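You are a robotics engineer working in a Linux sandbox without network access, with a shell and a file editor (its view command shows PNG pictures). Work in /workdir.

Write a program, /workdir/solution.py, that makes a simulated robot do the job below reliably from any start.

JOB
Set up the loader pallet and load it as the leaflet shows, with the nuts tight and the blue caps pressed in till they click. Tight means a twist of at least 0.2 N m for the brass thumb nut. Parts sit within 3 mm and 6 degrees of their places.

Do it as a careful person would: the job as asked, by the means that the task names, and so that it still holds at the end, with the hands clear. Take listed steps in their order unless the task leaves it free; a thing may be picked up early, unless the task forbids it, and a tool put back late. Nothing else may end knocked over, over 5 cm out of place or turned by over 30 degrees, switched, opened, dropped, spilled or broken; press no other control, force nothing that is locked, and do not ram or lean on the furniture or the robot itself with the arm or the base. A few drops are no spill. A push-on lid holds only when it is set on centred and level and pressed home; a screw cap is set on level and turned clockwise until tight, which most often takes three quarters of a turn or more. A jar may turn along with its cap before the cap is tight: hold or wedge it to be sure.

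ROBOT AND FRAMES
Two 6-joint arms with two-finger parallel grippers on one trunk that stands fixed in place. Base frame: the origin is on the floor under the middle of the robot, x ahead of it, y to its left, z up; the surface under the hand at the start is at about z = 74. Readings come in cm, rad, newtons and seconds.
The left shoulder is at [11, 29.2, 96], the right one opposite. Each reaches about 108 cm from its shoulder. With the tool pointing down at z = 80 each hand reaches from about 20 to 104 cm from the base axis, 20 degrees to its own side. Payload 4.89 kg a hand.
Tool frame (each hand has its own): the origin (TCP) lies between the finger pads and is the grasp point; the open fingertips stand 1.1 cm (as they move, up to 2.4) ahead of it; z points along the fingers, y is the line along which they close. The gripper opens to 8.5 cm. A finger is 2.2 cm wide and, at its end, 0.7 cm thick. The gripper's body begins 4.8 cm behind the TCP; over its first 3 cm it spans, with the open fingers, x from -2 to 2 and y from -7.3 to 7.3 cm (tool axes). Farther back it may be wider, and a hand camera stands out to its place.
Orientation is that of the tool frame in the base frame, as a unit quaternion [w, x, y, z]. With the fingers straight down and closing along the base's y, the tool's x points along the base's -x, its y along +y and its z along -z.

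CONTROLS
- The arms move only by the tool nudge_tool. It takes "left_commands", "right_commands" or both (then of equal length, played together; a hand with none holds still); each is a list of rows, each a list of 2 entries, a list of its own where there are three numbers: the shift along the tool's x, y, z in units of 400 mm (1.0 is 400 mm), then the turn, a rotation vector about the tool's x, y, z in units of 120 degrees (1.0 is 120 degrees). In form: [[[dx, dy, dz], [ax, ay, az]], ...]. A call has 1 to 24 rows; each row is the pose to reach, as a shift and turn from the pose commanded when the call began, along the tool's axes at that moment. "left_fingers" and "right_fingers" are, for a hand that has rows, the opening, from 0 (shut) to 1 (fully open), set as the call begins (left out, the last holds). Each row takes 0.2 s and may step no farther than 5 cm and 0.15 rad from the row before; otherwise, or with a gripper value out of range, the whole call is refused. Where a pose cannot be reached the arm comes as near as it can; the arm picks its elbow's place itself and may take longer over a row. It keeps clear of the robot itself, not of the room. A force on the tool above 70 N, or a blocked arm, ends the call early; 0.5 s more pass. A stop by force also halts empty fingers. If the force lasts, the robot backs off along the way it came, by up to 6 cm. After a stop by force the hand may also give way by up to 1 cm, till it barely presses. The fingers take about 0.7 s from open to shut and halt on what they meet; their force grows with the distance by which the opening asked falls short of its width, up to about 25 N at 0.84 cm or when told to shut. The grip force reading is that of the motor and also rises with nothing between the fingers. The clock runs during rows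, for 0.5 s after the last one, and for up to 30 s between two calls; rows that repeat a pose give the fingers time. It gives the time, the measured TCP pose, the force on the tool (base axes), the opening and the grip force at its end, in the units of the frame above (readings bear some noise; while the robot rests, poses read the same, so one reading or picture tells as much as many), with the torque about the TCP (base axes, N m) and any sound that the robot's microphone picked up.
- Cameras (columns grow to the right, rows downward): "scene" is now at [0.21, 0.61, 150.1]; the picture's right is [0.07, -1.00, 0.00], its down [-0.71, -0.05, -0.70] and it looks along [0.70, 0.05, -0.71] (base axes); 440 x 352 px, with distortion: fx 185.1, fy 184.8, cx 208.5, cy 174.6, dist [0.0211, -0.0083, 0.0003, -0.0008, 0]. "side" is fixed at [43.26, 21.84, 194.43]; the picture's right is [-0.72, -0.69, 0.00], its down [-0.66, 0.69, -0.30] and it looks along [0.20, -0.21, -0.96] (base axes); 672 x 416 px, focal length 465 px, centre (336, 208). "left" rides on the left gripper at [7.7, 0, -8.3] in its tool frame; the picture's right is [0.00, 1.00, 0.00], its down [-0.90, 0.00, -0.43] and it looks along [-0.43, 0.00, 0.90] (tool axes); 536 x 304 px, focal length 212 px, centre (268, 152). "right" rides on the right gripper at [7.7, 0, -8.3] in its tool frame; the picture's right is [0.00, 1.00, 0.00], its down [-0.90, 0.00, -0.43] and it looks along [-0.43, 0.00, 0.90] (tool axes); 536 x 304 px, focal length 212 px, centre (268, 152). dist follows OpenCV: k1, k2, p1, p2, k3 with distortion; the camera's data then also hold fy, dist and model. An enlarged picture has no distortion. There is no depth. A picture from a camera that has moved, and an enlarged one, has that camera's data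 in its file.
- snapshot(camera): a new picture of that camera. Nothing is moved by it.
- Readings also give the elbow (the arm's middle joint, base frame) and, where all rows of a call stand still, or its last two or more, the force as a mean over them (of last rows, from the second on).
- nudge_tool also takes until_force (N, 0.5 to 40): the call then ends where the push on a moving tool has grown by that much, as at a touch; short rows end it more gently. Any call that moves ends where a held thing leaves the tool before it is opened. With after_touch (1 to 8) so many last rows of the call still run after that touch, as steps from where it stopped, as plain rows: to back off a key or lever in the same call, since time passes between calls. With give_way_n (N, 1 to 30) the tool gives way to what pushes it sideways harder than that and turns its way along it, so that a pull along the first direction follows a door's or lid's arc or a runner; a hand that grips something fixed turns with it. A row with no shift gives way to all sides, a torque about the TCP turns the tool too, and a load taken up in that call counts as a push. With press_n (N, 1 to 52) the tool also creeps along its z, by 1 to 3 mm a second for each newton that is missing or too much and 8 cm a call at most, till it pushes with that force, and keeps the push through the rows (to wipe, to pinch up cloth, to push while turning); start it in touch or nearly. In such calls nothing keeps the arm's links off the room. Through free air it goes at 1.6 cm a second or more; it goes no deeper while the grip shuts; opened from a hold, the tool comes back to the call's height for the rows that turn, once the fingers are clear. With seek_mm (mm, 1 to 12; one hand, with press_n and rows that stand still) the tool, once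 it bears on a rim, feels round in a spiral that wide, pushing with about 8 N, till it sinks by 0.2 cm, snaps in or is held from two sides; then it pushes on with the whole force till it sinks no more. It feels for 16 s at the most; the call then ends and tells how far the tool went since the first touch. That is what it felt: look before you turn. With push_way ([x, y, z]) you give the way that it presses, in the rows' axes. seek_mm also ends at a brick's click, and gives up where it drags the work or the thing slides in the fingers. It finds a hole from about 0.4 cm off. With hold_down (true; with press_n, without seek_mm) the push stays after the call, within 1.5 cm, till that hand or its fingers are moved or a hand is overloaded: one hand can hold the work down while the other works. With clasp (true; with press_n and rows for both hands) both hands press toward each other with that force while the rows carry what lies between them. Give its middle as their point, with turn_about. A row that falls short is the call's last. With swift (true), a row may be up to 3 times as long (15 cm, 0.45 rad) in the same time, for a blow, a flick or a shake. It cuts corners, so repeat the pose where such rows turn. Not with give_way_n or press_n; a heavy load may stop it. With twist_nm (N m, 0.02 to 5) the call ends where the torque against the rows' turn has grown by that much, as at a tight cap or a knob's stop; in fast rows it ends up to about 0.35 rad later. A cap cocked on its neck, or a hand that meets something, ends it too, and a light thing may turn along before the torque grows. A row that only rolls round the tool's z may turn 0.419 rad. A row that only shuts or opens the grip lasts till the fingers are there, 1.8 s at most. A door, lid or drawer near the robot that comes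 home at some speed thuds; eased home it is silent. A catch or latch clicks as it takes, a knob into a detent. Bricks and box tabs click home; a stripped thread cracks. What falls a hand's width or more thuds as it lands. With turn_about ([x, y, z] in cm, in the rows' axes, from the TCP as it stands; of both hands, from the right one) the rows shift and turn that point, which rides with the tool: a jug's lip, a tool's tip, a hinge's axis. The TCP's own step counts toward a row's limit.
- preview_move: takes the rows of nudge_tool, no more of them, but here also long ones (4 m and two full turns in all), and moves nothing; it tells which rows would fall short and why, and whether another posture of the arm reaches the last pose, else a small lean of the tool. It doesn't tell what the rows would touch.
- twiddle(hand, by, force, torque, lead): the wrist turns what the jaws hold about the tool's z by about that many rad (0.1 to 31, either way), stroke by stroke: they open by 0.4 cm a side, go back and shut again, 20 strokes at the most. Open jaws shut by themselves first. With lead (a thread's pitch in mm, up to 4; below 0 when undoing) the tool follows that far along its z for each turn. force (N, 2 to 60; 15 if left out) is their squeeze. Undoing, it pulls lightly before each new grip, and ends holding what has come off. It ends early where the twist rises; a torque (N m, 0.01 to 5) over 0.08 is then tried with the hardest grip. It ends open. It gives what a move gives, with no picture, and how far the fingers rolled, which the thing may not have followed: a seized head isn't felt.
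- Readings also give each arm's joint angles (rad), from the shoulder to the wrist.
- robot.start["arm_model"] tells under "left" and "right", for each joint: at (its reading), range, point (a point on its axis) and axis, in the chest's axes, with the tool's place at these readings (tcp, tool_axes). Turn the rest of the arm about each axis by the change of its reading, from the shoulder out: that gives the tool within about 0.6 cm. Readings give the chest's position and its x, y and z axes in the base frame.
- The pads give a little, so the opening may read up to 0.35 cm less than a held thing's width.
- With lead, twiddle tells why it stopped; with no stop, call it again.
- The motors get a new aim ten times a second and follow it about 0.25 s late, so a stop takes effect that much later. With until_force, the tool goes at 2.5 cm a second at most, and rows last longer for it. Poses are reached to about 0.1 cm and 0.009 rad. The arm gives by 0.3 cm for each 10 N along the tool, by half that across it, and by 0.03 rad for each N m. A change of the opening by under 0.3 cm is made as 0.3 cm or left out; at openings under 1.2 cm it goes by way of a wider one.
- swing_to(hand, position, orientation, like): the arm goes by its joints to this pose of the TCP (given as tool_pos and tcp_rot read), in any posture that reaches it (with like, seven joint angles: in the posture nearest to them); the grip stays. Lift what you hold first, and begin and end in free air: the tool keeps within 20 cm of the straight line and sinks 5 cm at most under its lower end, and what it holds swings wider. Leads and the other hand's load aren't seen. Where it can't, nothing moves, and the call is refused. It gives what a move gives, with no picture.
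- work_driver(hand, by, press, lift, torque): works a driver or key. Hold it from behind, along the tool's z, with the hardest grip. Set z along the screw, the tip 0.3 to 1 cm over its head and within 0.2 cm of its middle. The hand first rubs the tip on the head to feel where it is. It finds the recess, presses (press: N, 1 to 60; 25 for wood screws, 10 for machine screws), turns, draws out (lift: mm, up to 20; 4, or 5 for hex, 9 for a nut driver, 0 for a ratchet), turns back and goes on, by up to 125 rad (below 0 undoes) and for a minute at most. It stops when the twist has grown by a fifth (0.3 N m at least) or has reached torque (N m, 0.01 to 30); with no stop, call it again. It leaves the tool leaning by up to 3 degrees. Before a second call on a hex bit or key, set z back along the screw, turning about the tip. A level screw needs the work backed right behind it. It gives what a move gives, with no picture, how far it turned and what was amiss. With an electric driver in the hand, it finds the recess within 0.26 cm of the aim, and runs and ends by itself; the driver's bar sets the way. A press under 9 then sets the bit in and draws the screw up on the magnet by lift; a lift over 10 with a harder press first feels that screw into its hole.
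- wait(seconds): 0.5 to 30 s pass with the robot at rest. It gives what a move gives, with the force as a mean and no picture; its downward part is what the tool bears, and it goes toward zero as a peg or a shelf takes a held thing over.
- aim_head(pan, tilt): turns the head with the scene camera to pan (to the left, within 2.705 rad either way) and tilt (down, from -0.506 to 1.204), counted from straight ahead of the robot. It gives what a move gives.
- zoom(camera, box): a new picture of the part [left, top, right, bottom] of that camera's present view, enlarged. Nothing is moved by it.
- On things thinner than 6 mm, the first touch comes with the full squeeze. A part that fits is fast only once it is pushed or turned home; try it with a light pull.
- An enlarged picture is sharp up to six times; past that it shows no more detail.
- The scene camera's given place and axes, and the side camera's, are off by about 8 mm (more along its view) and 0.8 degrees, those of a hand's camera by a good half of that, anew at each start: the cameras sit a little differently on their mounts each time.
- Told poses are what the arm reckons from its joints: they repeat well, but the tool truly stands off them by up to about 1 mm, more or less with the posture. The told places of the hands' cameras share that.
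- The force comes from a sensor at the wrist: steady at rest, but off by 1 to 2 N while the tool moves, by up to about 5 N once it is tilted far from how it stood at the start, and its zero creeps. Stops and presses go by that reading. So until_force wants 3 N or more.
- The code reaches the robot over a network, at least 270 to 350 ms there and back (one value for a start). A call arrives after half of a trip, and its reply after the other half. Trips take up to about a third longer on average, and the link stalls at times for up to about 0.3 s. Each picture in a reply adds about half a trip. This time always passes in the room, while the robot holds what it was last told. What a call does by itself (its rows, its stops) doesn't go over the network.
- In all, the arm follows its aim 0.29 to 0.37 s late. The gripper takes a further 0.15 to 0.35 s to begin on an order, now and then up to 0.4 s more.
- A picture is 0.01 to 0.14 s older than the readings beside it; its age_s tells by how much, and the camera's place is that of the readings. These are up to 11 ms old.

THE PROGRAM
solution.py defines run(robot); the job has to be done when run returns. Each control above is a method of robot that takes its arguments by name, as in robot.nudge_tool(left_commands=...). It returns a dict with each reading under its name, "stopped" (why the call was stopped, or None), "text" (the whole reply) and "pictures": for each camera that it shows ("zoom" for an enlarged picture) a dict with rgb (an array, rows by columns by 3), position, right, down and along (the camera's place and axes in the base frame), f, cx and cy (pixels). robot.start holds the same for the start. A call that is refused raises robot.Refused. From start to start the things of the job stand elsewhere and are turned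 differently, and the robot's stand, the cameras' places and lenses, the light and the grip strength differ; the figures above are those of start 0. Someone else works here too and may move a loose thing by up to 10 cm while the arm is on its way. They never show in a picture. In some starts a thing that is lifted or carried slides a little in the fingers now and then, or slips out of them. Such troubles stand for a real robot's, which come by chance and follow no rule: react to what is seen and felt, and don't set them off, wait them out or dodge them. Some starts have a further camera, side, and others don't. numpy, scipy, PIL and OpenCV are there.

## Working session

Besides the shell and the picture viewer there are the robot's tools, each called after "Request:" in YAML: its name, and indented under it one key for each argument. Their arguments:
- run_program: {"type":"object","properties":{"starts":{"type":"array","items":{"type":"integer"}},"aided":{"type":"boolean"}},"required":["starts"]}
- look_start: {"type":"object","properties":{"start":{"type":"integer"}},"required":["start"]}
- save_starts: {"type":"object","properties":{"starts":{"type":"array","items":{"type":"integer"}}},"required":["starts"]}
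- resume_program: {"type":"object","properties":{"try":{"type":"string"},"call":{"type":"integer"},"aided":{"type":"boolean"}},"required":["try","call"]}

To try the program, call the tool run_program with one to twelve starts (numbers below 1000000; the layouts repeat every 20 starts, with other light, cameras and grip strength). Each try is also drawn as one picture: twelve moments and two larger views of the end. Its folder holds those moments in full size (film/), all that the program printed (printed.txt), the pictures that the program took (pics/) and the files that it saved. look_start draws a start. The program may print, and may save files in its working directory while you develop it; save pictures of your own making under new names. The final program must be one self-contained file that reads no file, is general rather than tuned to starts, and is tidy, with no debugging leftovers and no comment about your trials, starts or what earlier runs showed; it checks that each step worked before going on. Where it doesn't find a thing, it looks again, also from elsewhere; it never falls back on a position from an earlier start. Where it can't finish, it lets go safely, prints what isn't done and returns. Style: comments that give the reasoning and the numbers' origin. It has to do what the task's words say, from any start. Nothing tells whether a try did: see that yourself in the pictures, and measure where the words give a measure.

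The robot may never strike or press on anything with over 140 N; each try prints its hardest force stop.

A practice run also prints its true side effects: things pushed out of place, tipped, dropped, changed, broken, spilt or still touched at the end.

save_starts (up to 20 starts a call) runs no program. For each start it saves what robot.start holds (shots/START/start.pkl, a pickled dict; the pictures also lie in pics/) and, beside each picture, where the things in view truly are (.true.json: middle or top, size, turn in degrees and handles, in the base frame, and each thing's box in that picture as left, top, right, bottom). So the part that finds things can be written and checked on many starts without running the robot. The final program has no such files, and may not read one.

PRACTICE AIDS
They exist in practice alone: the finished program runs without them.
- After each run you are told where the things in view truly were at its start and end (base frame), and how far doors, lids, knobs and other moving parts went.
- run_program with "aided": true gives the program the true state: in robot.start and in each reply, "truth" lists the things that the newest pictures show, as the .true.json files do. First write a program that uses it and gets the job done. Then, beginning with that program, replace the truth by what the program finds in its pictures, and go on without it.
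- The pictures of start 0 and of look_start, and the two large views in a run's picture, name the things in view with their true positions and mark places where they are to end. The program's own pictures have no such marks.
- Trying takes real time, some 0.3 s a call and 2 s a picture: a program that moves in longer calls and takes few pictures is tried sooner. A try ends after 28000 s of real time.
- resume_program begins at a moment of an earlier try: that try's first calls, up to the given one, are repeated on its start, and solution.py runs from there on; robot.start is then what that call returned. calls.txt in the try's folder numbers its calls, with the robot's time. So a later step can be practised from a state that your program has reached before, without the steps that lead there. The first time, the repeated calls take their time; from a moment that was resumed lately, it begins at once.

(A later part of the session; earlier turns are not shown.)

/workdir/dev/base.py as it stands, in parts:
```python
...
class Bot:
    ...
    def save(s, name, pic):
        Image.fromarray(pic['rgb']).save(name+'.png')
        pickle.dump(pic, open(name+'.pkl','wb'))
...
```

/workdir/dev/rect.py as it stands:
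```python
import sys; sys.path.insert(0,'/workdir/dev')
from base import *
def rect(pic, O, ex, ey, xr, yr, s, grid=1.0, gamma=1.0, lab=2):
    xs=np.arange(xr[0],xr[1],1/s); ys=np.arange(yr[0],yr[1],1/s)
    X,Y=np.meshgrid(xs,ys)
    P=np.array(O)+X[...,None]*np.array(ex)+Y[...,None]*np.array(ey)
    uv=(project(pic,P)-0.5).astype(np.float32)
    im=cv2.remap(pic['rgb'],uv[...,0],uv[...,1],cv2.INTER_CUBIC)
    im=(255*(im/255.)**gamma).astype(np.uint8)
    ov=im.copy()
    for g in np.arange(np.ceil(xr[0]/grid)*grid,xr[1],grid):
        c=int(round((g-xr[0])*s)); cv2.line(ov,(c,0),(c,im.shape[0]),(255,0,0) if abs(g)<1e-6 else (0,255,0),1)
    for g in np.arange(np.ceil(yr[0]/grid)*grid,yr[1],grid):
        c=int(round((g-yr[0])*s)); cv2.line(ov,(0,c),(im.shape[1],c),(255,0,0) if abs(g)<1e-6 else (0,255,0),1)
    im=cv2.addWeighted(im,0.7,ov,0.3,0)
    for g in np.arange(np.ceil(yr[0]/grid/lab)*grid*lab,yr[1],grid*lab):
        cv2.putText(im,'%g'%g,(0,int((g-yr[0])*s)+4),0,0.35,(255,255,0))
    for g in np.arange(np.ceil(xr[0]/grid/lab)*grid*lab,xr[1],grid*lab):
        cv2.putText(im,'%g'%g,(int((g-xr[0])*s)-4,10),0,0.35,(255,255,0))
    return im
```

View /tmp/a.png

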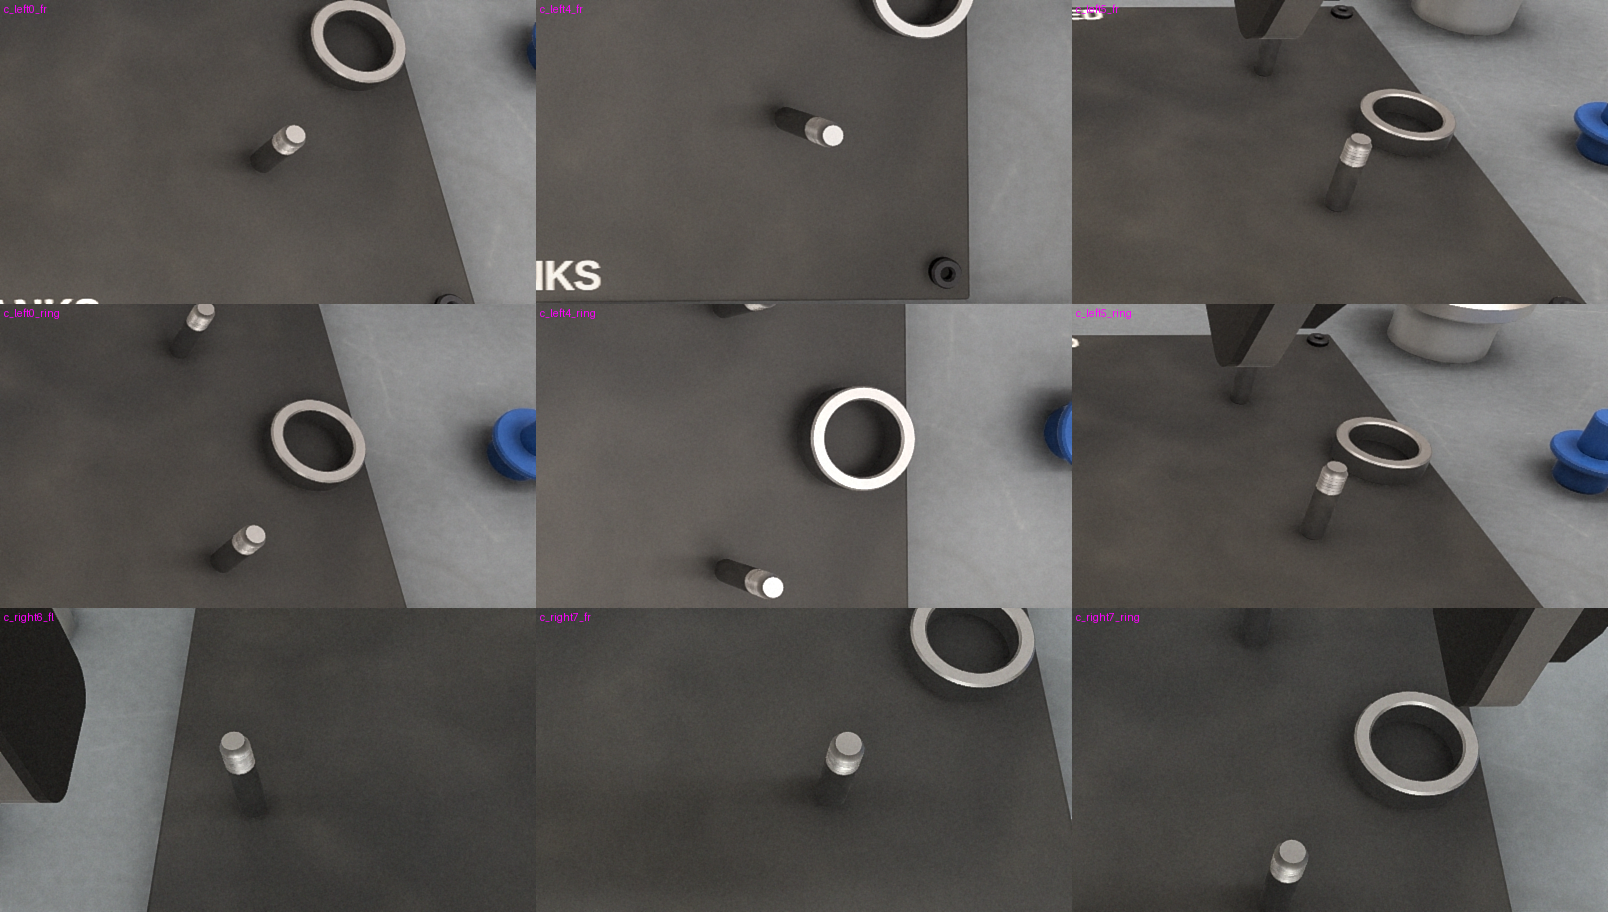

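```bash
cd /workdir; cat > dev/geo.py <<'EOF'
import sys; sys.path.insert(0,'/workdir/dev')
from base import *
from scipy.optimize import least_squares
CAM_AT = np.array([7.70, 0, -8.29])
sa = 0.4303; ca = np.sqrt(1-sa*sa)
CAM_AXES = np.array([[0,1,0],[-ca,0,-sa],[-sa,0,ca]])  # rows right, down, along in tool
def rv(v): return Rot.from_rotvec(v).as_matrix()
class View:
    def __init__(s, pic, use_tool=False):
        s.pic=pic
        s.img = pic['rgb'].astype(np.float32)
        A = np.array([pic['right'], pic['down'], pic['along']]); U,_,Vt = np.linalg.svd(A); A = U@Vt
        s.Rt = A.T @ CAM_AXES
        s.pt = pic['position'] - s.Rt @ CAM_AT
        if use_tool: s.pt = pic['tool'][0]
        s.f, s.c = pic['f'], np.array([pic['cx'], pic['cy']])
        s.set(np.zeros(6)); s._g={}
    def set(s, cal):
        s.C = s.pt + s.Rt @ (CAM_AT + cal[:3]); s.A = CAM_AXES @ rv(cal[3:6]).T @ s.Rt.T
    def project(s, X):
        d = (X - s.C) @ s.A.T
        return s.c + s.f*d[...,:2]/d[...,2:]
    def ray(s, uv):
        uv=np.asarray(uv,float); d=np.concatenate([(uv-s.c)/s.f, np.ones(uv.shape[:-1]+(1,))],-1)
        return d @ s.A
    def on_z(s, uv, z):
        d=s.ray(uv); return s.C + d*((z-s.C[2])/d[...,2:])
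    def grad(s, sig):
        if sig not in s._g:
            b = cv2.GaussianBlur(s.img, (0,0), sig)
            s._g[sig] = (cv2.Sobel(b,-1,1,0,ksize=3)/8, cv2.Sobel(b,-1,0,1,ksize=3)/8)
        return s._g[sig]
    def resp(s, uv, n, sig):
        gx, gy = s.grad(sig); m=(uv-0.5).astype(np.float32); sh=m.shape[:-1]
        m=m.reshape(-1, sh[-1], 2)
        a = cv2.remap(gx, m, None, cv2.INTER_LINEAR).reshape(sh+(3,)); b = cv2.remap(gy, m, None, cv2.INTER_LINEAR).reshape(sh+(3,))
        return a*n[...,:1] + b*n[...,1:]
    def normals(s, X, T):
        uv = s.project(X); t = s.project(X+0.01*T)-uv; t/=np.linalg.norm(t,axis=-1,keepdims=True)+1e-12
        return uv, np.stack([t[...,1], -t[...,0]], -1)
    def inside(s, uv, m=2):
        return (uv[...,0]>m)&(uv[...,0]<s.img.shape[1]-m)&(uv[...,1]>m)&(uv[...,1]<s.img.shape[0]-m)
    def snap(s, uv, n, reach, sig=1.0):
        o = np.linspace(-reach, reach, int(reach*4)+1); st=o[1]-o[0]
        r = np.linalg.norm(s.resp(uv[:,None]+o[None,:,None]*n[:,None], n[:,None], sig),axis=-1)
        pk = (r[:,1:-1]>=r[:,:-2])&(r[:,1:-1]>r[:,2:])
        w = r[:,1:-1]*pk*np.exp(-0.5*(o[1:-1]/(0.6*reach))**2)
        k = w.argmax(1)+1; i=np.arange(len(k))
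        a,b,c = r[i,k-1], r[i,k], r[i,k+1]
        d = o[k]+st*0.5*(a-c)/np.minimum(a-2*b+c,-1e-6)
        ok = (w.max(1)>0)&s.inside(uv,reach)
        return np.where(ok,d,0), np.where(ok,b,0)
def circle(c, r, n=48):
    a=np.arange(n)*2*np.pi/n
    return np.array(c)+r*np.stack([np.cos(a),np.sin(a),0*a],1), np.stack([-np.sin(a),np.cos(a),0*a],1)
def draw(v, uv, scale=1, col=(0,255,0), im=None):
    if im is None: im=cv2.resize(v.img.clip(0,255).astype(np.uint8),None,fx=scale,fy=scale,interpolation=cv2.INTER_CUBIC)
    for p in uv:
        x,y=int(p[0]*scale),int(p[1]*scale)
        if 0<=x<im.shape[1] and 0<=y<im.shape[0]: im[y,x]=col
    return im
EOF
cat > dev/ba1.py <<'EOF'
from geo import *
import glob
np.set_printoptions(suppress=True, linewidth=200, precision=3)
D='/workdir/runs/005_start3/'
feats = dict(fl=[59.2,9.5,78.4], bl=[67.5,9.5,78.4], fr=[59.2,-16.5,78.4], br=[67.5,-16.5,78.4], ring=[63.5,-19.5,76])
names=list(feats)
obs=[]
for f in sorted(glob.glob(D+'c_*.pkl')):
    n=f[:-4].split('_')[-1]
    if n=='all': continue
    pic=pickle.load(open(f,'rb')); v=View(pic)
    P=np.array(feats[n]); 
    rs=[0.29] if n!='ring' else [1.25,1.62]
    best=None
    g=np.arange(-1.5,1.5,0.04); G=np.stack(np.meshgrid(g,g),-1).reshape(-1,2); G=np.c_[G,0*G[:,0]]
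    sc=0
    for k,r in enumerate(rs):
        X,T=circle(P,r,24); uv,nn=v.normals(X[None]+G[:,None],T[None])
        cen=v.project(P+G)[:,None]; sgn=np.sign(((uv-cen)*nn).sum(-1))*(1 if (n=='ring' and k==0) else -1)
        rr=v.resp(uv,nn,1.5).mean(-1)*sgn
        sc=sc+np.tanh(rr/6).mean(1)/len(rs)
    P=P+G[sc.argmax()]
    if sc.max()<0.6: print('weak',f[-18:],sc.max()); continue
    r_=list(rs)
    for reach in (4,3,2,2):
        M=[]
        for r in r_:
            X,T=circle(P,r); uv,nn=v.normals(X,T); d,w=v.snap(uv,nn,reach); M.append((uv+d[:,None]*nn,nn,np.minimum(w/8,1)))
        def res(x):
            return np.concatenate([((v.project(circle([x[0],x[1],P[2]],x[2+i])[0])-m[0])*m[1]).sum(1)*m[2] for i,m in enumerate(M)])
        o=least_squares(res,np.r_[P[:2],r_],loss='cauchy',f_scale=0.4); P[:2]=o.x[:2]; r_=list(o.x[2:])
    obs.append((pic,n,v.project(P),f.split('/')[-1][:-4],M))
    #print(f[-18:],P,r_,sc.max())
pickle.dump(obs,open('/tmp/obs.pkl','wb'))
for use_tool in (False,True):
  for h in ('left','right'):
    O=[(View(o[0],use_tool),)+o[1:] for o in obs if o[0]['hand']==h]
    def res(x):
        out=[]
        for v,n,uv,_,M in O:
            v.set(x[:6]); P=x[6+3*names.index(n):9+3*names.index(n)]
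            out.append((v.project(P)-uv)*np.linalg.norm(P-v.C)/v.f*10)
        return np.concatenate(out)
    x0=np.r_[np.zeros(6),np.concatenate([feats[n] for n in names])]
    o=least_squares(res,x0,loss='soft_l1',f_scale=0.2)
    print(use_tool,h,'cal',o.x[:3],np.degrees(o.x[3:6]),'rms mm',np.sqrt((o.fun**2).mean()), 'med',np.median(abs(o.fun)))
    F=o.x[6:].reshape(-1,3); print(F)
    print('dist',np.linalg.norm(F[0]-F[1]),np.linalg.norm(F[2]-F[3]),np.linalg.norm(F[0]-F[2]),np.linalg.norm(F[1]-F[3]),np.linalg.norm(F[4,:2]-F[:4,:2].mean(0)))
    if not use_tool: print(' '.join('%s %s'%(a[3][2:],b.round(2)) for a,b in zip(O,o.fun.reshape(-1,2))))
    pickle.dump(o.x,open(f'/tmp/cal3_{h}_{use_tool}.pkl','wb'))
    for nm in ('fr','ring'):
        rr=[]
        for v,n,uv,_,M in O:
            if n==nm:
                P=F[names.index(n)]
                rr.append([np.median(np.linalg.norm(v.on_z(m[0],P[2])-v.on_z(uv,P[2]),axis=1)) for m in M])
        print(nm,np.median(rr,0),np.std(rr,0))
EOF
cd dev; python3 ba1.py
```

```text
weak 3/c_left0_ring.pkl 0.1297548803442164
weak 3/c_left2_ring.pkl 0.1327812388620959
weak 3/c_left3_ring.pkl 0.12621745176318405
weak 3/c_left4_ring.pkl 0.12442856396513505
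weak 3/c_left5_ring.pkl 0.19173008220119842
weak 3/c_left7_ring.pkl 0.12911261888015493
weak /c_right0_ring.pkl 0.13091001226383217
weak t3/c_right1_fr.pkl 0.10435798692608163
weak /c_right2_ring.pkl 0.14611556410883675
weak /c_right3_ring.pkl 0.1320061543401146
weak /c_right4_ring.pkl 0.122476218496291
weak /c_right5_ring.pkl 0.1944215231582613
weak /c_right7_ring.pkl 0.12999473517419521
False left cal [ 0.277  0.024 -0.479] [0.226 0.103 0.568] rms mm 1.2552295074313682 med 0.0682089511405668
[[ 59.619   9.722  78.095]
 [ 68.386   9.678  78.138]
 [ 59.523 -17.857  78.115]
 [ 68.319 -17.891  78.115]
 [ 63.5   -19.5    76.   ]]
dist 8.767516538423656 8.796012420847543 27.57905688764883 27.568982800969682 15.419647061768641
left0_bl [-0.11 -0.13] left0_br [ 0.01 -0.03] left0_fl [-0.04 -0.08] left0_fr [-0.06  0.03] left1_bl [-1.38  6.84] left1_br [-0.01  0.16] left1_fl [ 0.03 -0.13] left1_fr [-0.03  0.13] left2_br [-0.25 -0.13] left2_fr [-0.24 -0.16] left3_br [0.45 0.02] left3_fl [ 0.18 -0.06] left3_fr [0.24 0.11] left4_bl [-0.   -0.11] left4_br [-0.09  0.04] left4_fl [-0.01  0.09] left4_fr [-0.1   0.06] left5_fl [3.69 3.57] left5_fr [ 0.09 -0.06] left6_bl [ 0.   -0.06] left6_fl [-0.01 -0.03] left7_br [ 0.04 -0.04] left7_fl [ 0.04 -0.07] left7_fr [ 0.03 -0.01]
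fr [0.304] [0.002]
ring nan nan
False right cal [-0.828 -0.288  0.557] [-0.145  1.108  0.044] rms mm 2.7269791809852357 med 0.2611007592388511
[[ 59.428  10.     77.499]
 [ 68.242   9.919  78.001]
 [ 59.716 -17.698  78.049]
 [ 68.396 -17.62   78.028]
 [ 63.5   -19.5    76.   ]]
dist 8.828558095444945 8.680599725968769 27.704954334514664 27.53904069916594 15.656489009357212
right0_bl [-0.07  0.08] right0_br [-0.18  0.28] right0_fl [-2.42 -2.82] right0_fr [0.22 0.72] right1_bl [-4.03  9.31] right1_br [-5.75  0.04] right1_fl [-0.42 -1.07] right2_br [-1.25 -0.36] right2_fr [-0.57  0.06] right3_br [ 3.5 -0. ] right3_fl [0.01 0.  ] right3_fr [3.13 3.35] right4_bl [-0.18 -1.57] right4_br [ 0.21 -1.1 ] right4_fl [-3.34  0.24] right4_fr [0.64 0.24] right5_fl [4.36 2.21] right5_fr [-0.2  -0.03] right6_bl [ 0.12 -0.12] right6_fl [ 0.14 -5.51] right7_br [ 0.16 -0.21] right7_fl [9.23 0.09] right7_fr [ 0.16 -0.18]
fr [0.3] [0.023]
ring nan nan
True left cal [ 0.264  0.022 -0.55 ] [0.239 0.084 0.466] rms mm 1.2337181028762927 med 0.08423786658051832
[[ 59.621   9.8    78.147]
 [ 68.396   9.773  78.177]
 [ 59.573 -17.802  78.177]
 [ 68.368 -17.817  78.184]
 [ 63.5   -19.5    76.   ]]
dist 8.77541848287817 8.795082731187208 27.601795757528667 27.589918491608753 15.496160343037243
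fr [0.305] [0.002]
ring nan nan
True right cal [-0.877 -0.307  0.501] [-0.194  1.232  0.062] rms mm 2.736585904523549 med 0.3089734534557884
[[ 59.446  10.061  77.538]
 [ 68.302   9.982  78.001]
 [ 59.714 -17.67   78.067]
 [ 68.41  -17.589  78.047]
 [ 63.5   -19.5    76.   ]]
dist 8.868534656393473 8.695997121320527 27.737423359936013 27.571108153586696 15.702758955279403
fr [0.3] [0.023]
ring nan nan
numpy/_core/fromnumeric.py:3860: RuntimeWarning: Mean of empty slice.
  return _methods._mean(a, axis=axis, dtype=dtype,
numpy/_core/_methods.py:144: RuntimeWarning: invalid value encountered in scalar divide
  ret = ret.dtype.type(ret / rcount)
numpy/_core/_methods.py:222: RuntimeWarning: Degrees of freedom <= 0 for slice
  ret = _var(a, axis=axis, dtype=dtype, out=out, ddof=ddof,
numpy/_core/_methods.py:180: RuntimeWarning: invalid value encountered in divide
  arrmean = um.true_divide(arrmean, div, out=arrmean,
numpy/_core/_methods.py:214: RuntimeWarning: invalid value encountered in scalar divide
  ret = ret.dtype.type(ret / rcount)
```

```bash
cd /workdir/dev; sed -i 's/^feats = .*/feats = dict(fl=[59.6,9.7,78.1], bl=[68.4,9.7,78.1], fr=[59.5,-17.85,78.1], br=[68.3,-17.9,78.1], ring=[63.9,-21.5,76])/; s/g=np.arange(-1.5,1.5,0.04)/g=np.arange(-1.4,1.4,0.03)/; s/loss=.soft_l1.,f_scale=0.2/loss="cauchy",f_scale=0.3/' ba1.py; python3 ba1.py 2>&1 | grep -v Warn
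```

```text
weak t3/c_right1_fr.pkl 0.10277587022699024
False left cal [ 0.256  0.005 -0.505] [0.2   0.154 0.523] rms mm 1.1506177340350483 med 0.05218285228967719
[[ 59.61    9.723  78.122]
 [ 68.392   9.691  78.146]
 [ 59.535 -17.86   78.121]
 [ 68.333 -17.889  78.118]
 [ 63.916 -21.97   76.058]]
dist 8.782513378177477 8.797953858549526 27.58312377185791 27.580435784568348 17.8857683193227
left0_bl [-0.11 -0.  ] left0_br [-0.04  0.01] left0_fl [-0.03 -0.03] left0_fr [-0.07  0.05] left0_ring [-0.13  0.11] left1_bl [-1.56  6.98] left1_br [0.05 0.13] left1_fl [0.02 0.04] left1_fr [-0.02  0.14] left2_br [-0.24 -0.11] left2_fr [-0.22 -0.11] left2_ring [-0.23 -0.06] left3_br [ 0.37 -0.04] left3_fl [ 0.17 -0.07] left3_fr [0.25 0.06] left3_ring [ 0.04 -0.03] left4_bl [ 0.05 -0.07] left4_br [-0.1   0.04] left4_fl [ 0.01 -0.01] left4_fr [-0.1   0.04] left4_ring [ 0.43 -0.03] left5_fl [3.67 3.75] left5_fr [ 0.06 -0.07] left5_ring [ 0.01 -0.03] left6_bl [ 0.05 -0.  ] left6_fl [ 0.01 -0.03] left7_br [ 0.03 -0.03] left7_fl [ 0.04 -0.02] left7_fr [ 0.04 -0.02] left7_ring [-0.04  0.11]
fr [0.304] [0.002]
ring [1.257 1.689] [0.025 0.021]
False right cal [-0.426 -0.271  0.829] [0.024 0.119 0.528] rms mm 2.9088941193336746 med 0.06023075630783293
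[[ 59.605   9.74   77.984]
 [ 68.382   9.72   77.984]
 [ 59.557 -17.805  78.036]
 [ 68.337 -17.829  78.028]
 [ 63.934 -21.917  75.97 ]]
dist 8.77644736633321 8.780313549219557 27.54490307349181 27.54944271692653 17.873040807735443
right0_bl [ 0.02 -0.05] right0_br [0.08 0.06] right0_fl [ 0.03 -0.04] right0_fr [-0.03  0.18] right0_ring [-0.02  0.16] right1_bl [-2.93  6.9 ] right1_br [ 0.08 -0.09] right1_fl [ 0.03 -0.41] right2_br [-0.04 -0.01] right2_fr [-0.07 -0.02] right2_ring [0.01 0.08] right3_br [ 0.09 -0.1 ] right3_fl [-0.03  0.03] right3_fr [-0.02  0.04] right3_ring [-0.14 -0.1 ] right4_bl [-0.06 -0.01] right4_br [ 0.04 -0.12] right4_fl [0.01 0.07] right4_fr [0.11 0.01] right4_ring [ 0.71 -0.12] right5_fl [5.14 7.02] right5_fr [-0.06 -0.03] right5_ring [-0.07 -0.05] right6_bl [0.04 0.04] right6_fl [0.02 0.08] right7_br [-0.02  0.06] right7_fl [18.04  5.71] right7_fr [-0.01  0.01] right7_ring [-0.14  0.09]
fr [0.303] [0.001]
ring [1.256 1.691] [0.028 0.023]
True left cal [ 0.25   0.006 -0.576] [0.219 0.121 0.423] rms mm 1.1310026337860994 med 0.05835477772628911
[[ 59.612   9.803  78.174]
 [ 68.402   9.786  78.191]
 [ 59.584 -17.806  78.185]
 [ 68.382 -17.816  78.19 ]
 [ 63.975 -21.912  76.126]]
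dist 8.790276504753747 8.79795562948 27.60876655385333 27.60282376855286 17.903769677548087
fr [0.304] [0.002]
ring [1.259 1.69 ] [0.024 0.022]
True right cal [-0.442 -0.304  0.736] [-0.043  0.185  0.522] rms mm 2.8841103600142843 med 0.0690884930097284
[[ 59.622   9.802  78.062]
 [ 68.412   9.776  78.058]
 [ 59.564 -17.795  78.077]
 [ 68.358 -17.805  78.085]
 [ 63.95  -21.91   75.999]]
dist 8.790664175634447 8.793578999106883 27.597100935058084 27.580961477879708 17.90494290255074
fr [0.303] [0.002]
ring [1.258 1.694] [0.028 0.021]
```

```bash
cd /workdir/dev; cat > prof.py <<'EOF'
from geo import *
from rect import rect
D='/workdir/runs/004_start3/'
cal={h:pickle.load(open(f'/tmp/cal3_{h}_True.pkl','rb'))[:6] for h in ('left','right')}
def load(n):
    p=pickle.load(open(D+n+'.pkl','rb')); v=View(p,True); v.set(cal[p['hand']]); return v
def aspic(v): return dict(rgb=v.pic['rgb'],position=v.C,right=v.A[0],down=v.A[1],along=v.A[2],f=v.f,cx=v.c[0],cy=v.c[1])
if __name__=='__main__':
  out=[]
  for n,P,R,H,s in [('blank',[70.4,27.0],4.2,8.5,60),('hub',[52.3,-48.2],4.2,8.5,60),('marker',[62.9,-46.7],3,7,72),('cap',[66.6,-29.9],2.3,4.25,120),('nut',[59.5,19.4],1.9,2.8,150),('spacer',[68,17.9],1.7,2.8,150)]:
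    v=load(n+'_side'); 
    if n=='cap':
        t=load('cap_top'); P=t.on_z([536-236,304-279],77.2)[:2]; print(P)
    d=np.r_[np.array(P)-v.C[:2],0]; d/=np.linalg.norm(d); e=np.array([d[1],-d[0],0])
    im=rect(aspic(v),[P[0],P[1],74],e,[0,0,-1],(-R,R),(-H+0.5,0.8),s,grid=0.5,gamma=0.7,lab=2)
    out.append(np.pad(im,((0,600-im.shape[0]),(0,580-im.shape[1]),(0,0))))
  Image.fromarray(np.vstack([np.hstack(out[:3]),np.hstack(out[3:])])).save('/tmp/a.png')
EOF
python3 prof.py
```

```text
[ 64.19598051 -30.42439782]
```

View /tmp/a.png

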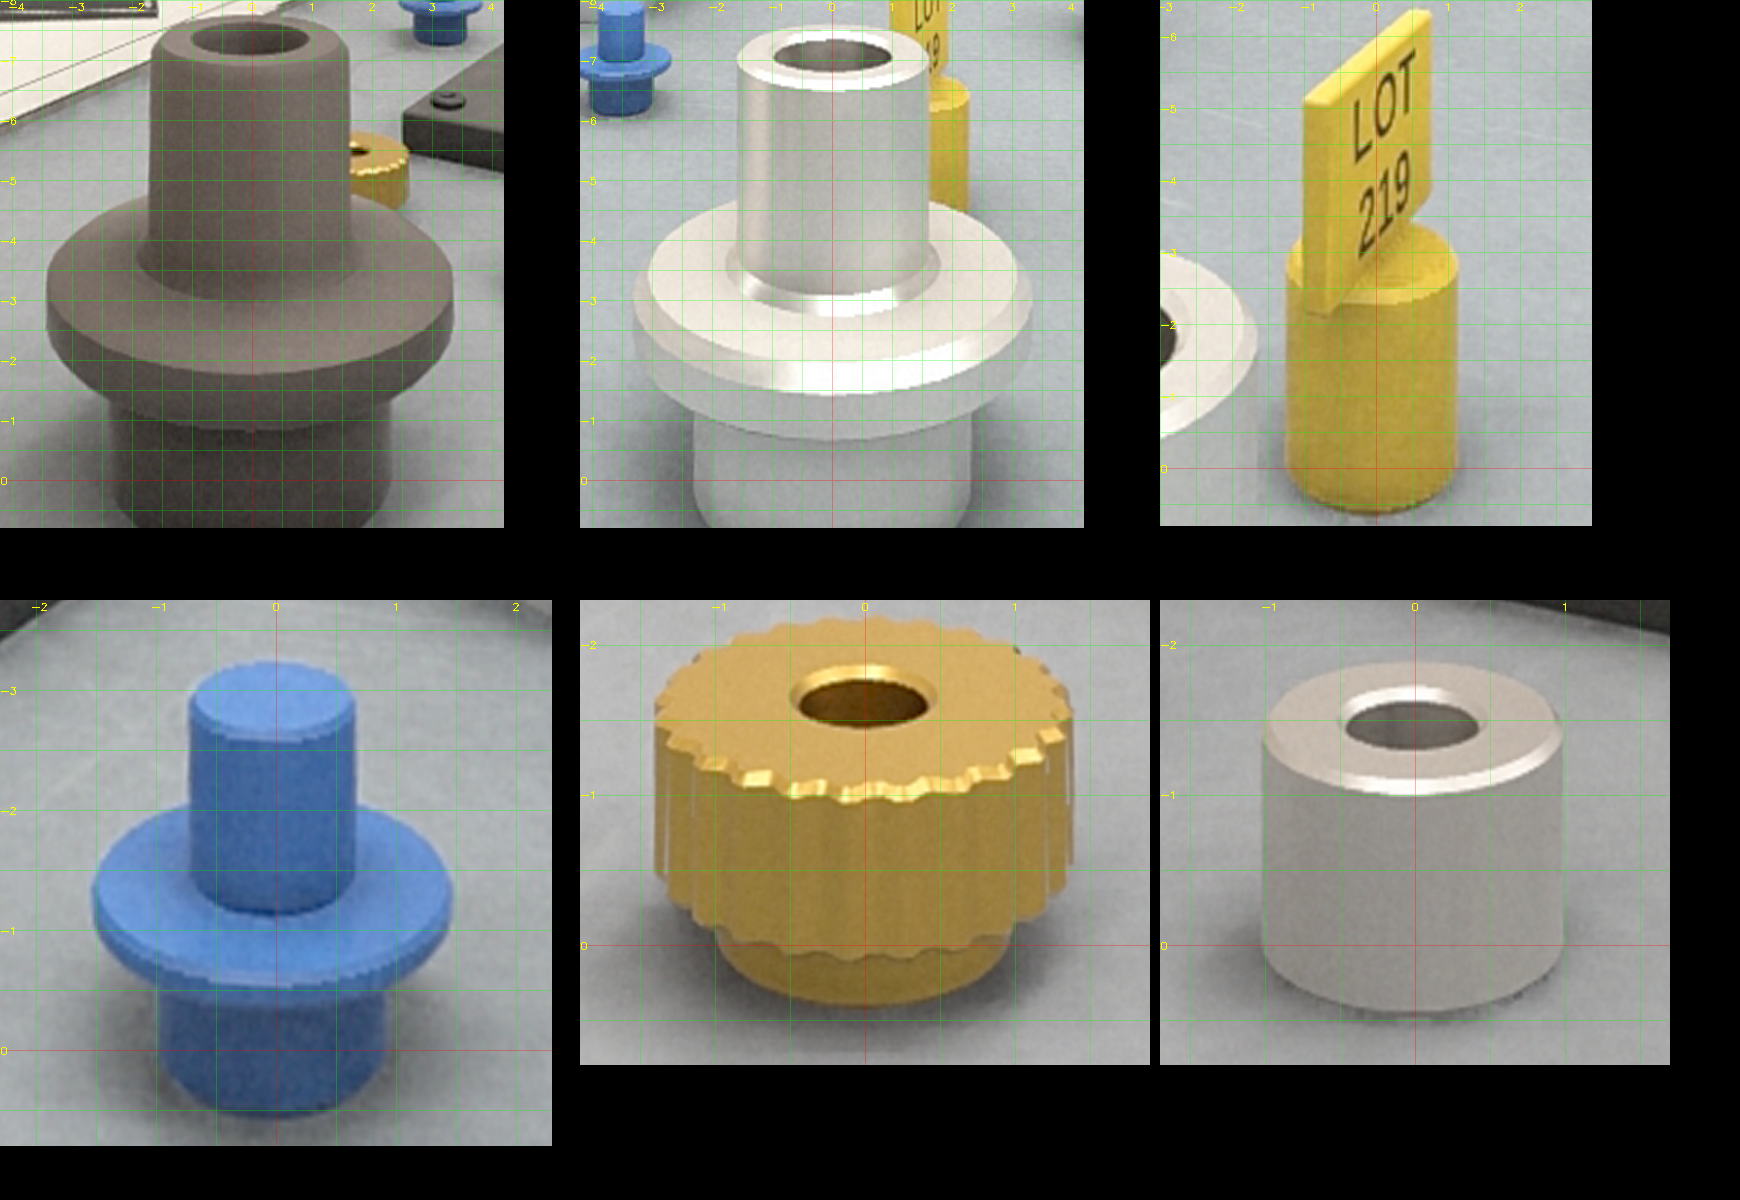

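```bash
cd /workdir/dev; cat > lathe.py <<'EOF'
from geo import *
def lathe_template(prof, C, step=0.15):
    """visible edge samples as (vertex a, vertex b, t, theta, is_circle)"""
    prof=np.array(prof,float); out=[]
    rho=np.hypot(C[0],C[1]); phi=np.arctan2(C[1],C[0])
    for i,(r,z) in enumerate(prof):
        if r>0.05:
            n=int(max(24,min(80,2*np.pi*r/step)))
            out+=[(i,i,0,a,1) for a in np.arange(n)*2*np.pi/n]
        j=(i+1)%len(prof); r2,z2=prof[j]; L=np.hypot(r2-r,z2-z); nr,nz=(z2-z)/L,-(r2-r)/L
        if nr>0.5 and L>0.3:
            c=(r-nz*(C[2]-z)/nr)/max(rho,1e-6)
            if abs(c)<0.95:
                m=int(max(2,L/step))
                for sg in (1,-1): out+=[(i,j,(k+0.5)/m,phi+sg*np.arccos(c),0) for k in range(m)]
    t=np.array(out); X,T=lathe_pts(prof,t)
    S=100; mask=np.zeros((int(prof[:,1].max()*S)+3,int(prof[:,0].max()*S)+3),np.uint8)
    cv2.fillPoly(mask,[np.round((prof*S+[0,1])).astype(np.int32)],1); mask=cv2.erode(mask,np.ones((3,3)),iterations=1)
    d=C-X; d/=np.linalg.norm(d,axis=1,keepdims=True)
    s=np.r_[np.arange(0.03,0.5,0.03),np.arange(0.5,9,0.08)]
    Q=X[:,None]+s[None,:,None]*d[:,None]
    ri=np.clip(np.round(np.hypot(Q[...,0],Q[...,1])*S).astype(int),0,mask.shape[1]-1); zi=np.clip(np.round(Q[...,2]*S).astype(int)+1,0,mask.shape[0]-1)
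    return t[~mask[zi,ri].any(1)]
def lathe_pts(prof,t):
    a=prof[t[:,0].astype(int)]; b=prof[t[:,1].astype(int)]; p=a+(b-a)*t[:,2:3]; c,s=np.cos(t[:,3]),np.sin(t[:,3])
    X=np.stack([p[:,0]*c,p[:,0]*s,p[:,1]],1); d=b-a
    T=np.where(t[:,4:5]>0,np.stack([-s,c,0*s],1),np.stack([d[:,0]*c,d[:,0]*s,d[:,1]],1))
    return X,T/np.linalg.norm(T,axis=1,keepdims=True)
EOF
cat > prof2.py <<'EOF'
from prof import *
from lathe import *
np.set_printoptions(suppress=True, linewidth=200, precision=2)
PR=dict(
spacer=([68,17.9],[(0.45,0),(1.0,0.0),(1.0,1.43),(0.93,1.5),(0.51,1.5),(0.45,1.44)]),
nut=([59.5,19.4],[(0.43,0),(0.97,0),(0.97,0.5),(1.36,0.5),(1.36,1.54),(1.29,1.6),(0.49,1.6),(0.43,1.54)]),
cap=([64.2,-30.42],[(0,0),(0.95,0),(0.95,1.1),(1.5,1.15),(1.5,1.4),(0.7,1.4),(0.7,2.9),(0,2.9)]),
hub=([52.3,-48.2],[(1.0,0),(2.3,0),(2.3,2.3),(3.3,2.3),(3.3,3.1),(3.05,3.38),(1.8,3.5),(1.6,3.7),(1.6,7.0),(1.45,7.2),(1.15,7.2),(1.0,7.05)]),
blank=([70.4,27],[(0.95,0),(2.3,0),(2.33,2.3),(3.37,2.4),(3.37,3.25),(1.9,3.75),(1.68,4.0),(1.65,7.05),(1.45,7.3),(0.95,7.3)]),
marker=([62.9,-46.7],[(0,0),(1.2,0),(1.2,2.8),(0,2.8)]))
ims=[]
for n,(P,prof) in PR.items():
    V=[load(n+'_top'),load(n+'_side')]; prof0=np.array(prof,float); prof=prof0.copy(); P=np.r_[P,74.0 if V[0].pic['hand']=='left' else 73.95]
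    for it,reach in enumerate((6,6,4,3,3,2,2)):
        M=[]
        for v in V:
            t=lathe_template(prof,v.C-P); X,T=lathe_pts(prof,t); uv,nn=v.normals(X+P,T); d,w=v.snap(uv,nn,reach); M.append((v,t,uv+d[:,None]*nn,nn,np.minimum(w/5,1)))
        def res(x):
            pf=x[3:].reshape(-1,2)
            return np.concatenate([((v.project(lathe_pts(pf,t)[0]+x[:3])-m)*nn).sum(1)*w for v,t,m,nn,w in M]+[(pf-prof0).ravel()*(300 if it<2 else 15)])
        o=least_squares(res,np.r_[P,prof.ravel()],loss='soft_l1',f_scale=0.5); P=o.x[:3]; prof=o.x[3:].reshape(-1,2)
    print(n,P,[tuple(map(float,p)) for p in prof.round(2)])
    for v,t,m,nn,w in M:
        uv=v.project(lathe_pts(prof,t)[0]+P); im=draw(v,uv,2,(255,0,0)); c=(uv.min(0)+uv.max(0)).astype(int)
        im=np.pad(im,((300,300),(300,300),(0,0)))[c[1]+80:c[1]+520,c[0]+90:c[0]+510]; ims.append(im[::-1,::-1])
Image.fromarray(np.vstack([np.hstack(ims[i:i+4]) for i in (0,4,8)])).save('/tmp/a.png')
EOF
python3 prof2.py
```

```text
spacer [68.02 17.92 74.03] [(0.45, 0.0), (1.01, 0.05), (0.99, 1.41), (0.94, 1.49), (0.5, 1.51), (0.42, 1.43)]
nut [59.56 19.37 74.05] [(0.44, 0.01), (0.97, 0.02), (0.97, 0.5), (1.38, 0.54), (1.35, 1.53), (1.35, 1.54), (0.49, 1.59), (0.5, 1.54)]
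cap [ 64.1  -30.43  74.07] [(-0.0, 0.0), (0.92, -0.02), (0.97, 1.1), (1.46, 1.16), (1.48, 1.36), (0.68, 1.45), (0.67, 2.91), (0.0, 2.9)]
hub [ 52.28 -48.22  74.1 ] [(1.19, 0.01), (2.29, -0.02), (2.3, 2.3), (3.22, 2.26), (3.11, 3.1), (3.05, 3.53), (1.79, 3.57), (1.6, 3.78), (1.6, 6.96), (1.51, 7.08), (1.08, 7.2), (1.09, 7.06)]
blank [70.44 27.02 74.15] [(0.89, 0.03), (2.29, -0.0), (2.35, 2.3), (3.31, 2.39), (3.35, 3.42), (1.9, 3.72), (1.7, 3.93), (1.63, 7.07), (1.5, 7.22), (0.98, 7.33)]Traceback (most recent call last):
  File "/workdir/dev/prof2.py", line 17, in <module>
    t=lathe_template(prof,v.C-P); X,T=lathe_pts(prof,t); uv,nn=v.normals(X+P,T); d,w=v.snap(uv,nn,reach); M.append((v,t,uv+d[:,None]*nn,nn,np.minimum(w/5,1)))
                                                                                     ~~~~~~^^^^^^^^^^^^^
  File "/workdir/dev/geo.py", line 45, in snap
    r = np.linalg.norm(s.resp(uv[:,None]+o[None,:,None]*n[:,None], n[:,None], sig),axis=-1)
                       ~~~~~~^^^^^^^^^^^^^^^^^^^^^^^^^^^^^^^^^^^^^^^^^^^^^^^^^^^^^
  File "/workdir/dev/geo.py", line 36, in resp
    a = cv2.remap(gx, m, None, cv2.INTER_LINEAR).reshape(sh+(3,)); b = cv2.remap(gy, m, None, cv2.INTER_LINEAR).reshape(sh+(3,))
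        ~~~~~~~~~^^^^^^^^^^^^^^^^^^^^^^^^^^^^^^^
cv2.error: OpenCV(4.12.0) /io/opencv/modules/imgproc/src/imgwarp.cpp:1703: error: (-215:Assertion failed) !_map1.empty() in function 'remap'
```

View /tmp/a.png

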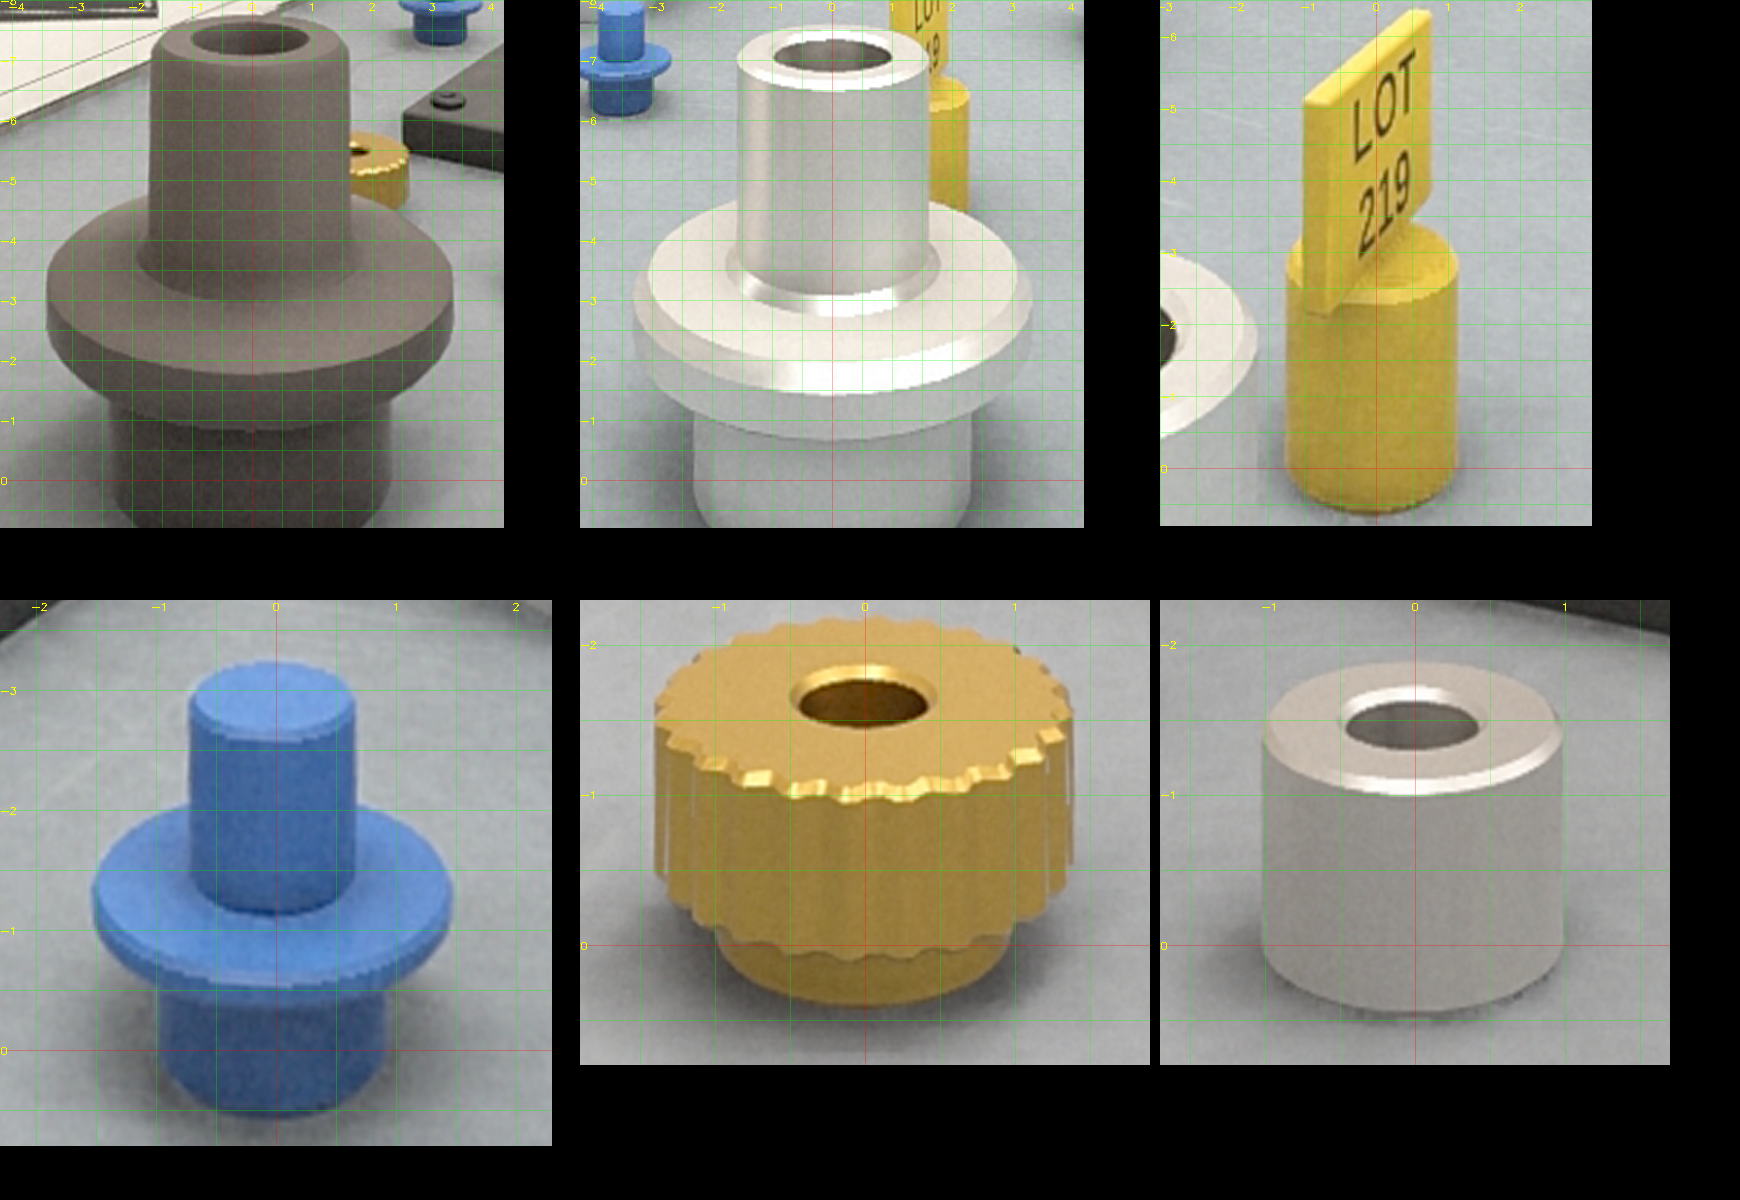

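```bash
cd /workdir/dev; sed -i 's/max()\*S)+3/max()*S)+6/g' lathe.py
python3 - <<'EOF'
import re
s=open('prof2.py').read()
s=s.replace("(3.3,2.3),(3.3,3.1),(3.05,3.38),(1.8,3.5),(1.6,3.7),(1.6,7.0),(1.45,7.2),(1.15,7.2),(1.0,7.05)","(3.3,2.4),(3.3,3.2),(3.05,3.55),(1.8,3.6),(1.6,3.8),(1.6,7.1),(1.5,7.2),(1.1,7.2),(1.0,7.1)")
s=s.replace("(3.37,2.4),(3.37,3.25),(1.9,3.75),(1.68,4.0),(1.65,7.05),(1.45,7.3),(0.95,7.3)","(3.35,2.45),(3.35,3.5),(1.9,3.8),(1.7,4.0),(1.63,7.15),(1.48,7.3),(0.98,7.3)")
s=s.replace("73.95","74.0").replace("(6,6,4,3,3,2,2)","(4,3,3,2,2,1.5,1.5)").replace("300 if it<2 else 15","300 if it<3 else 30")
open('prof2.py','w').write(s)
EOF
python3 prof2.py
```

```text
spacer [68.02 17.91 74.01] [(0.45, 0.0), (1.01, -0.04), (0.95, 1.42), (0.95, 1.51), (0.5, 1.51), (0.43, 1.45)]
nut [59.54 19.39 74.06] [(0.46, -0.0), (0.98, 0.04), (0.97, 0.5), (1.38, 0.54), (1.36, 1.54), (1.3, 1.6), (0.47, 1.59), (0.47, 1.5)]
cap [ 64.09 -30.43  74.09] [(-0.0, 0.0), (0.92, -0.02), (0.95, 1.1), (1.47, 1.16), (1.48, 1.35), (0.68, 1.44), (0.67, 2.91), (0.0, 2.9)]
hub [ 52.28 -48.22  74.03] [(0.97, -0.0), (2.29, 0.04), (2.3, 2.3), (3.28, 2.37), (3.29, 3.29), (3.05, 3.6), (1.79, 3.64), (1.6, 3.85), (1.6, 7.03), (1.5, 7.14), (1.09, 7.15), (1.0, 7.02)]
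blank [70.44 27.02 74.07] [(0.89, 0.01), (2.27, 0.06), (2.34, 2.3), (3.33, 2.46), (3.35, 3.49), (1.9, 3.8), (1.7, 3.99), (1.63, 7.15), (1.5, 7.29), (0.98, 7.3)]
marker [ 62.88 -46.65  74.06] [(-0.0, -0.0), (1.17, -0.0), (1.2, 2.8), (0.0, 2.8)]
```

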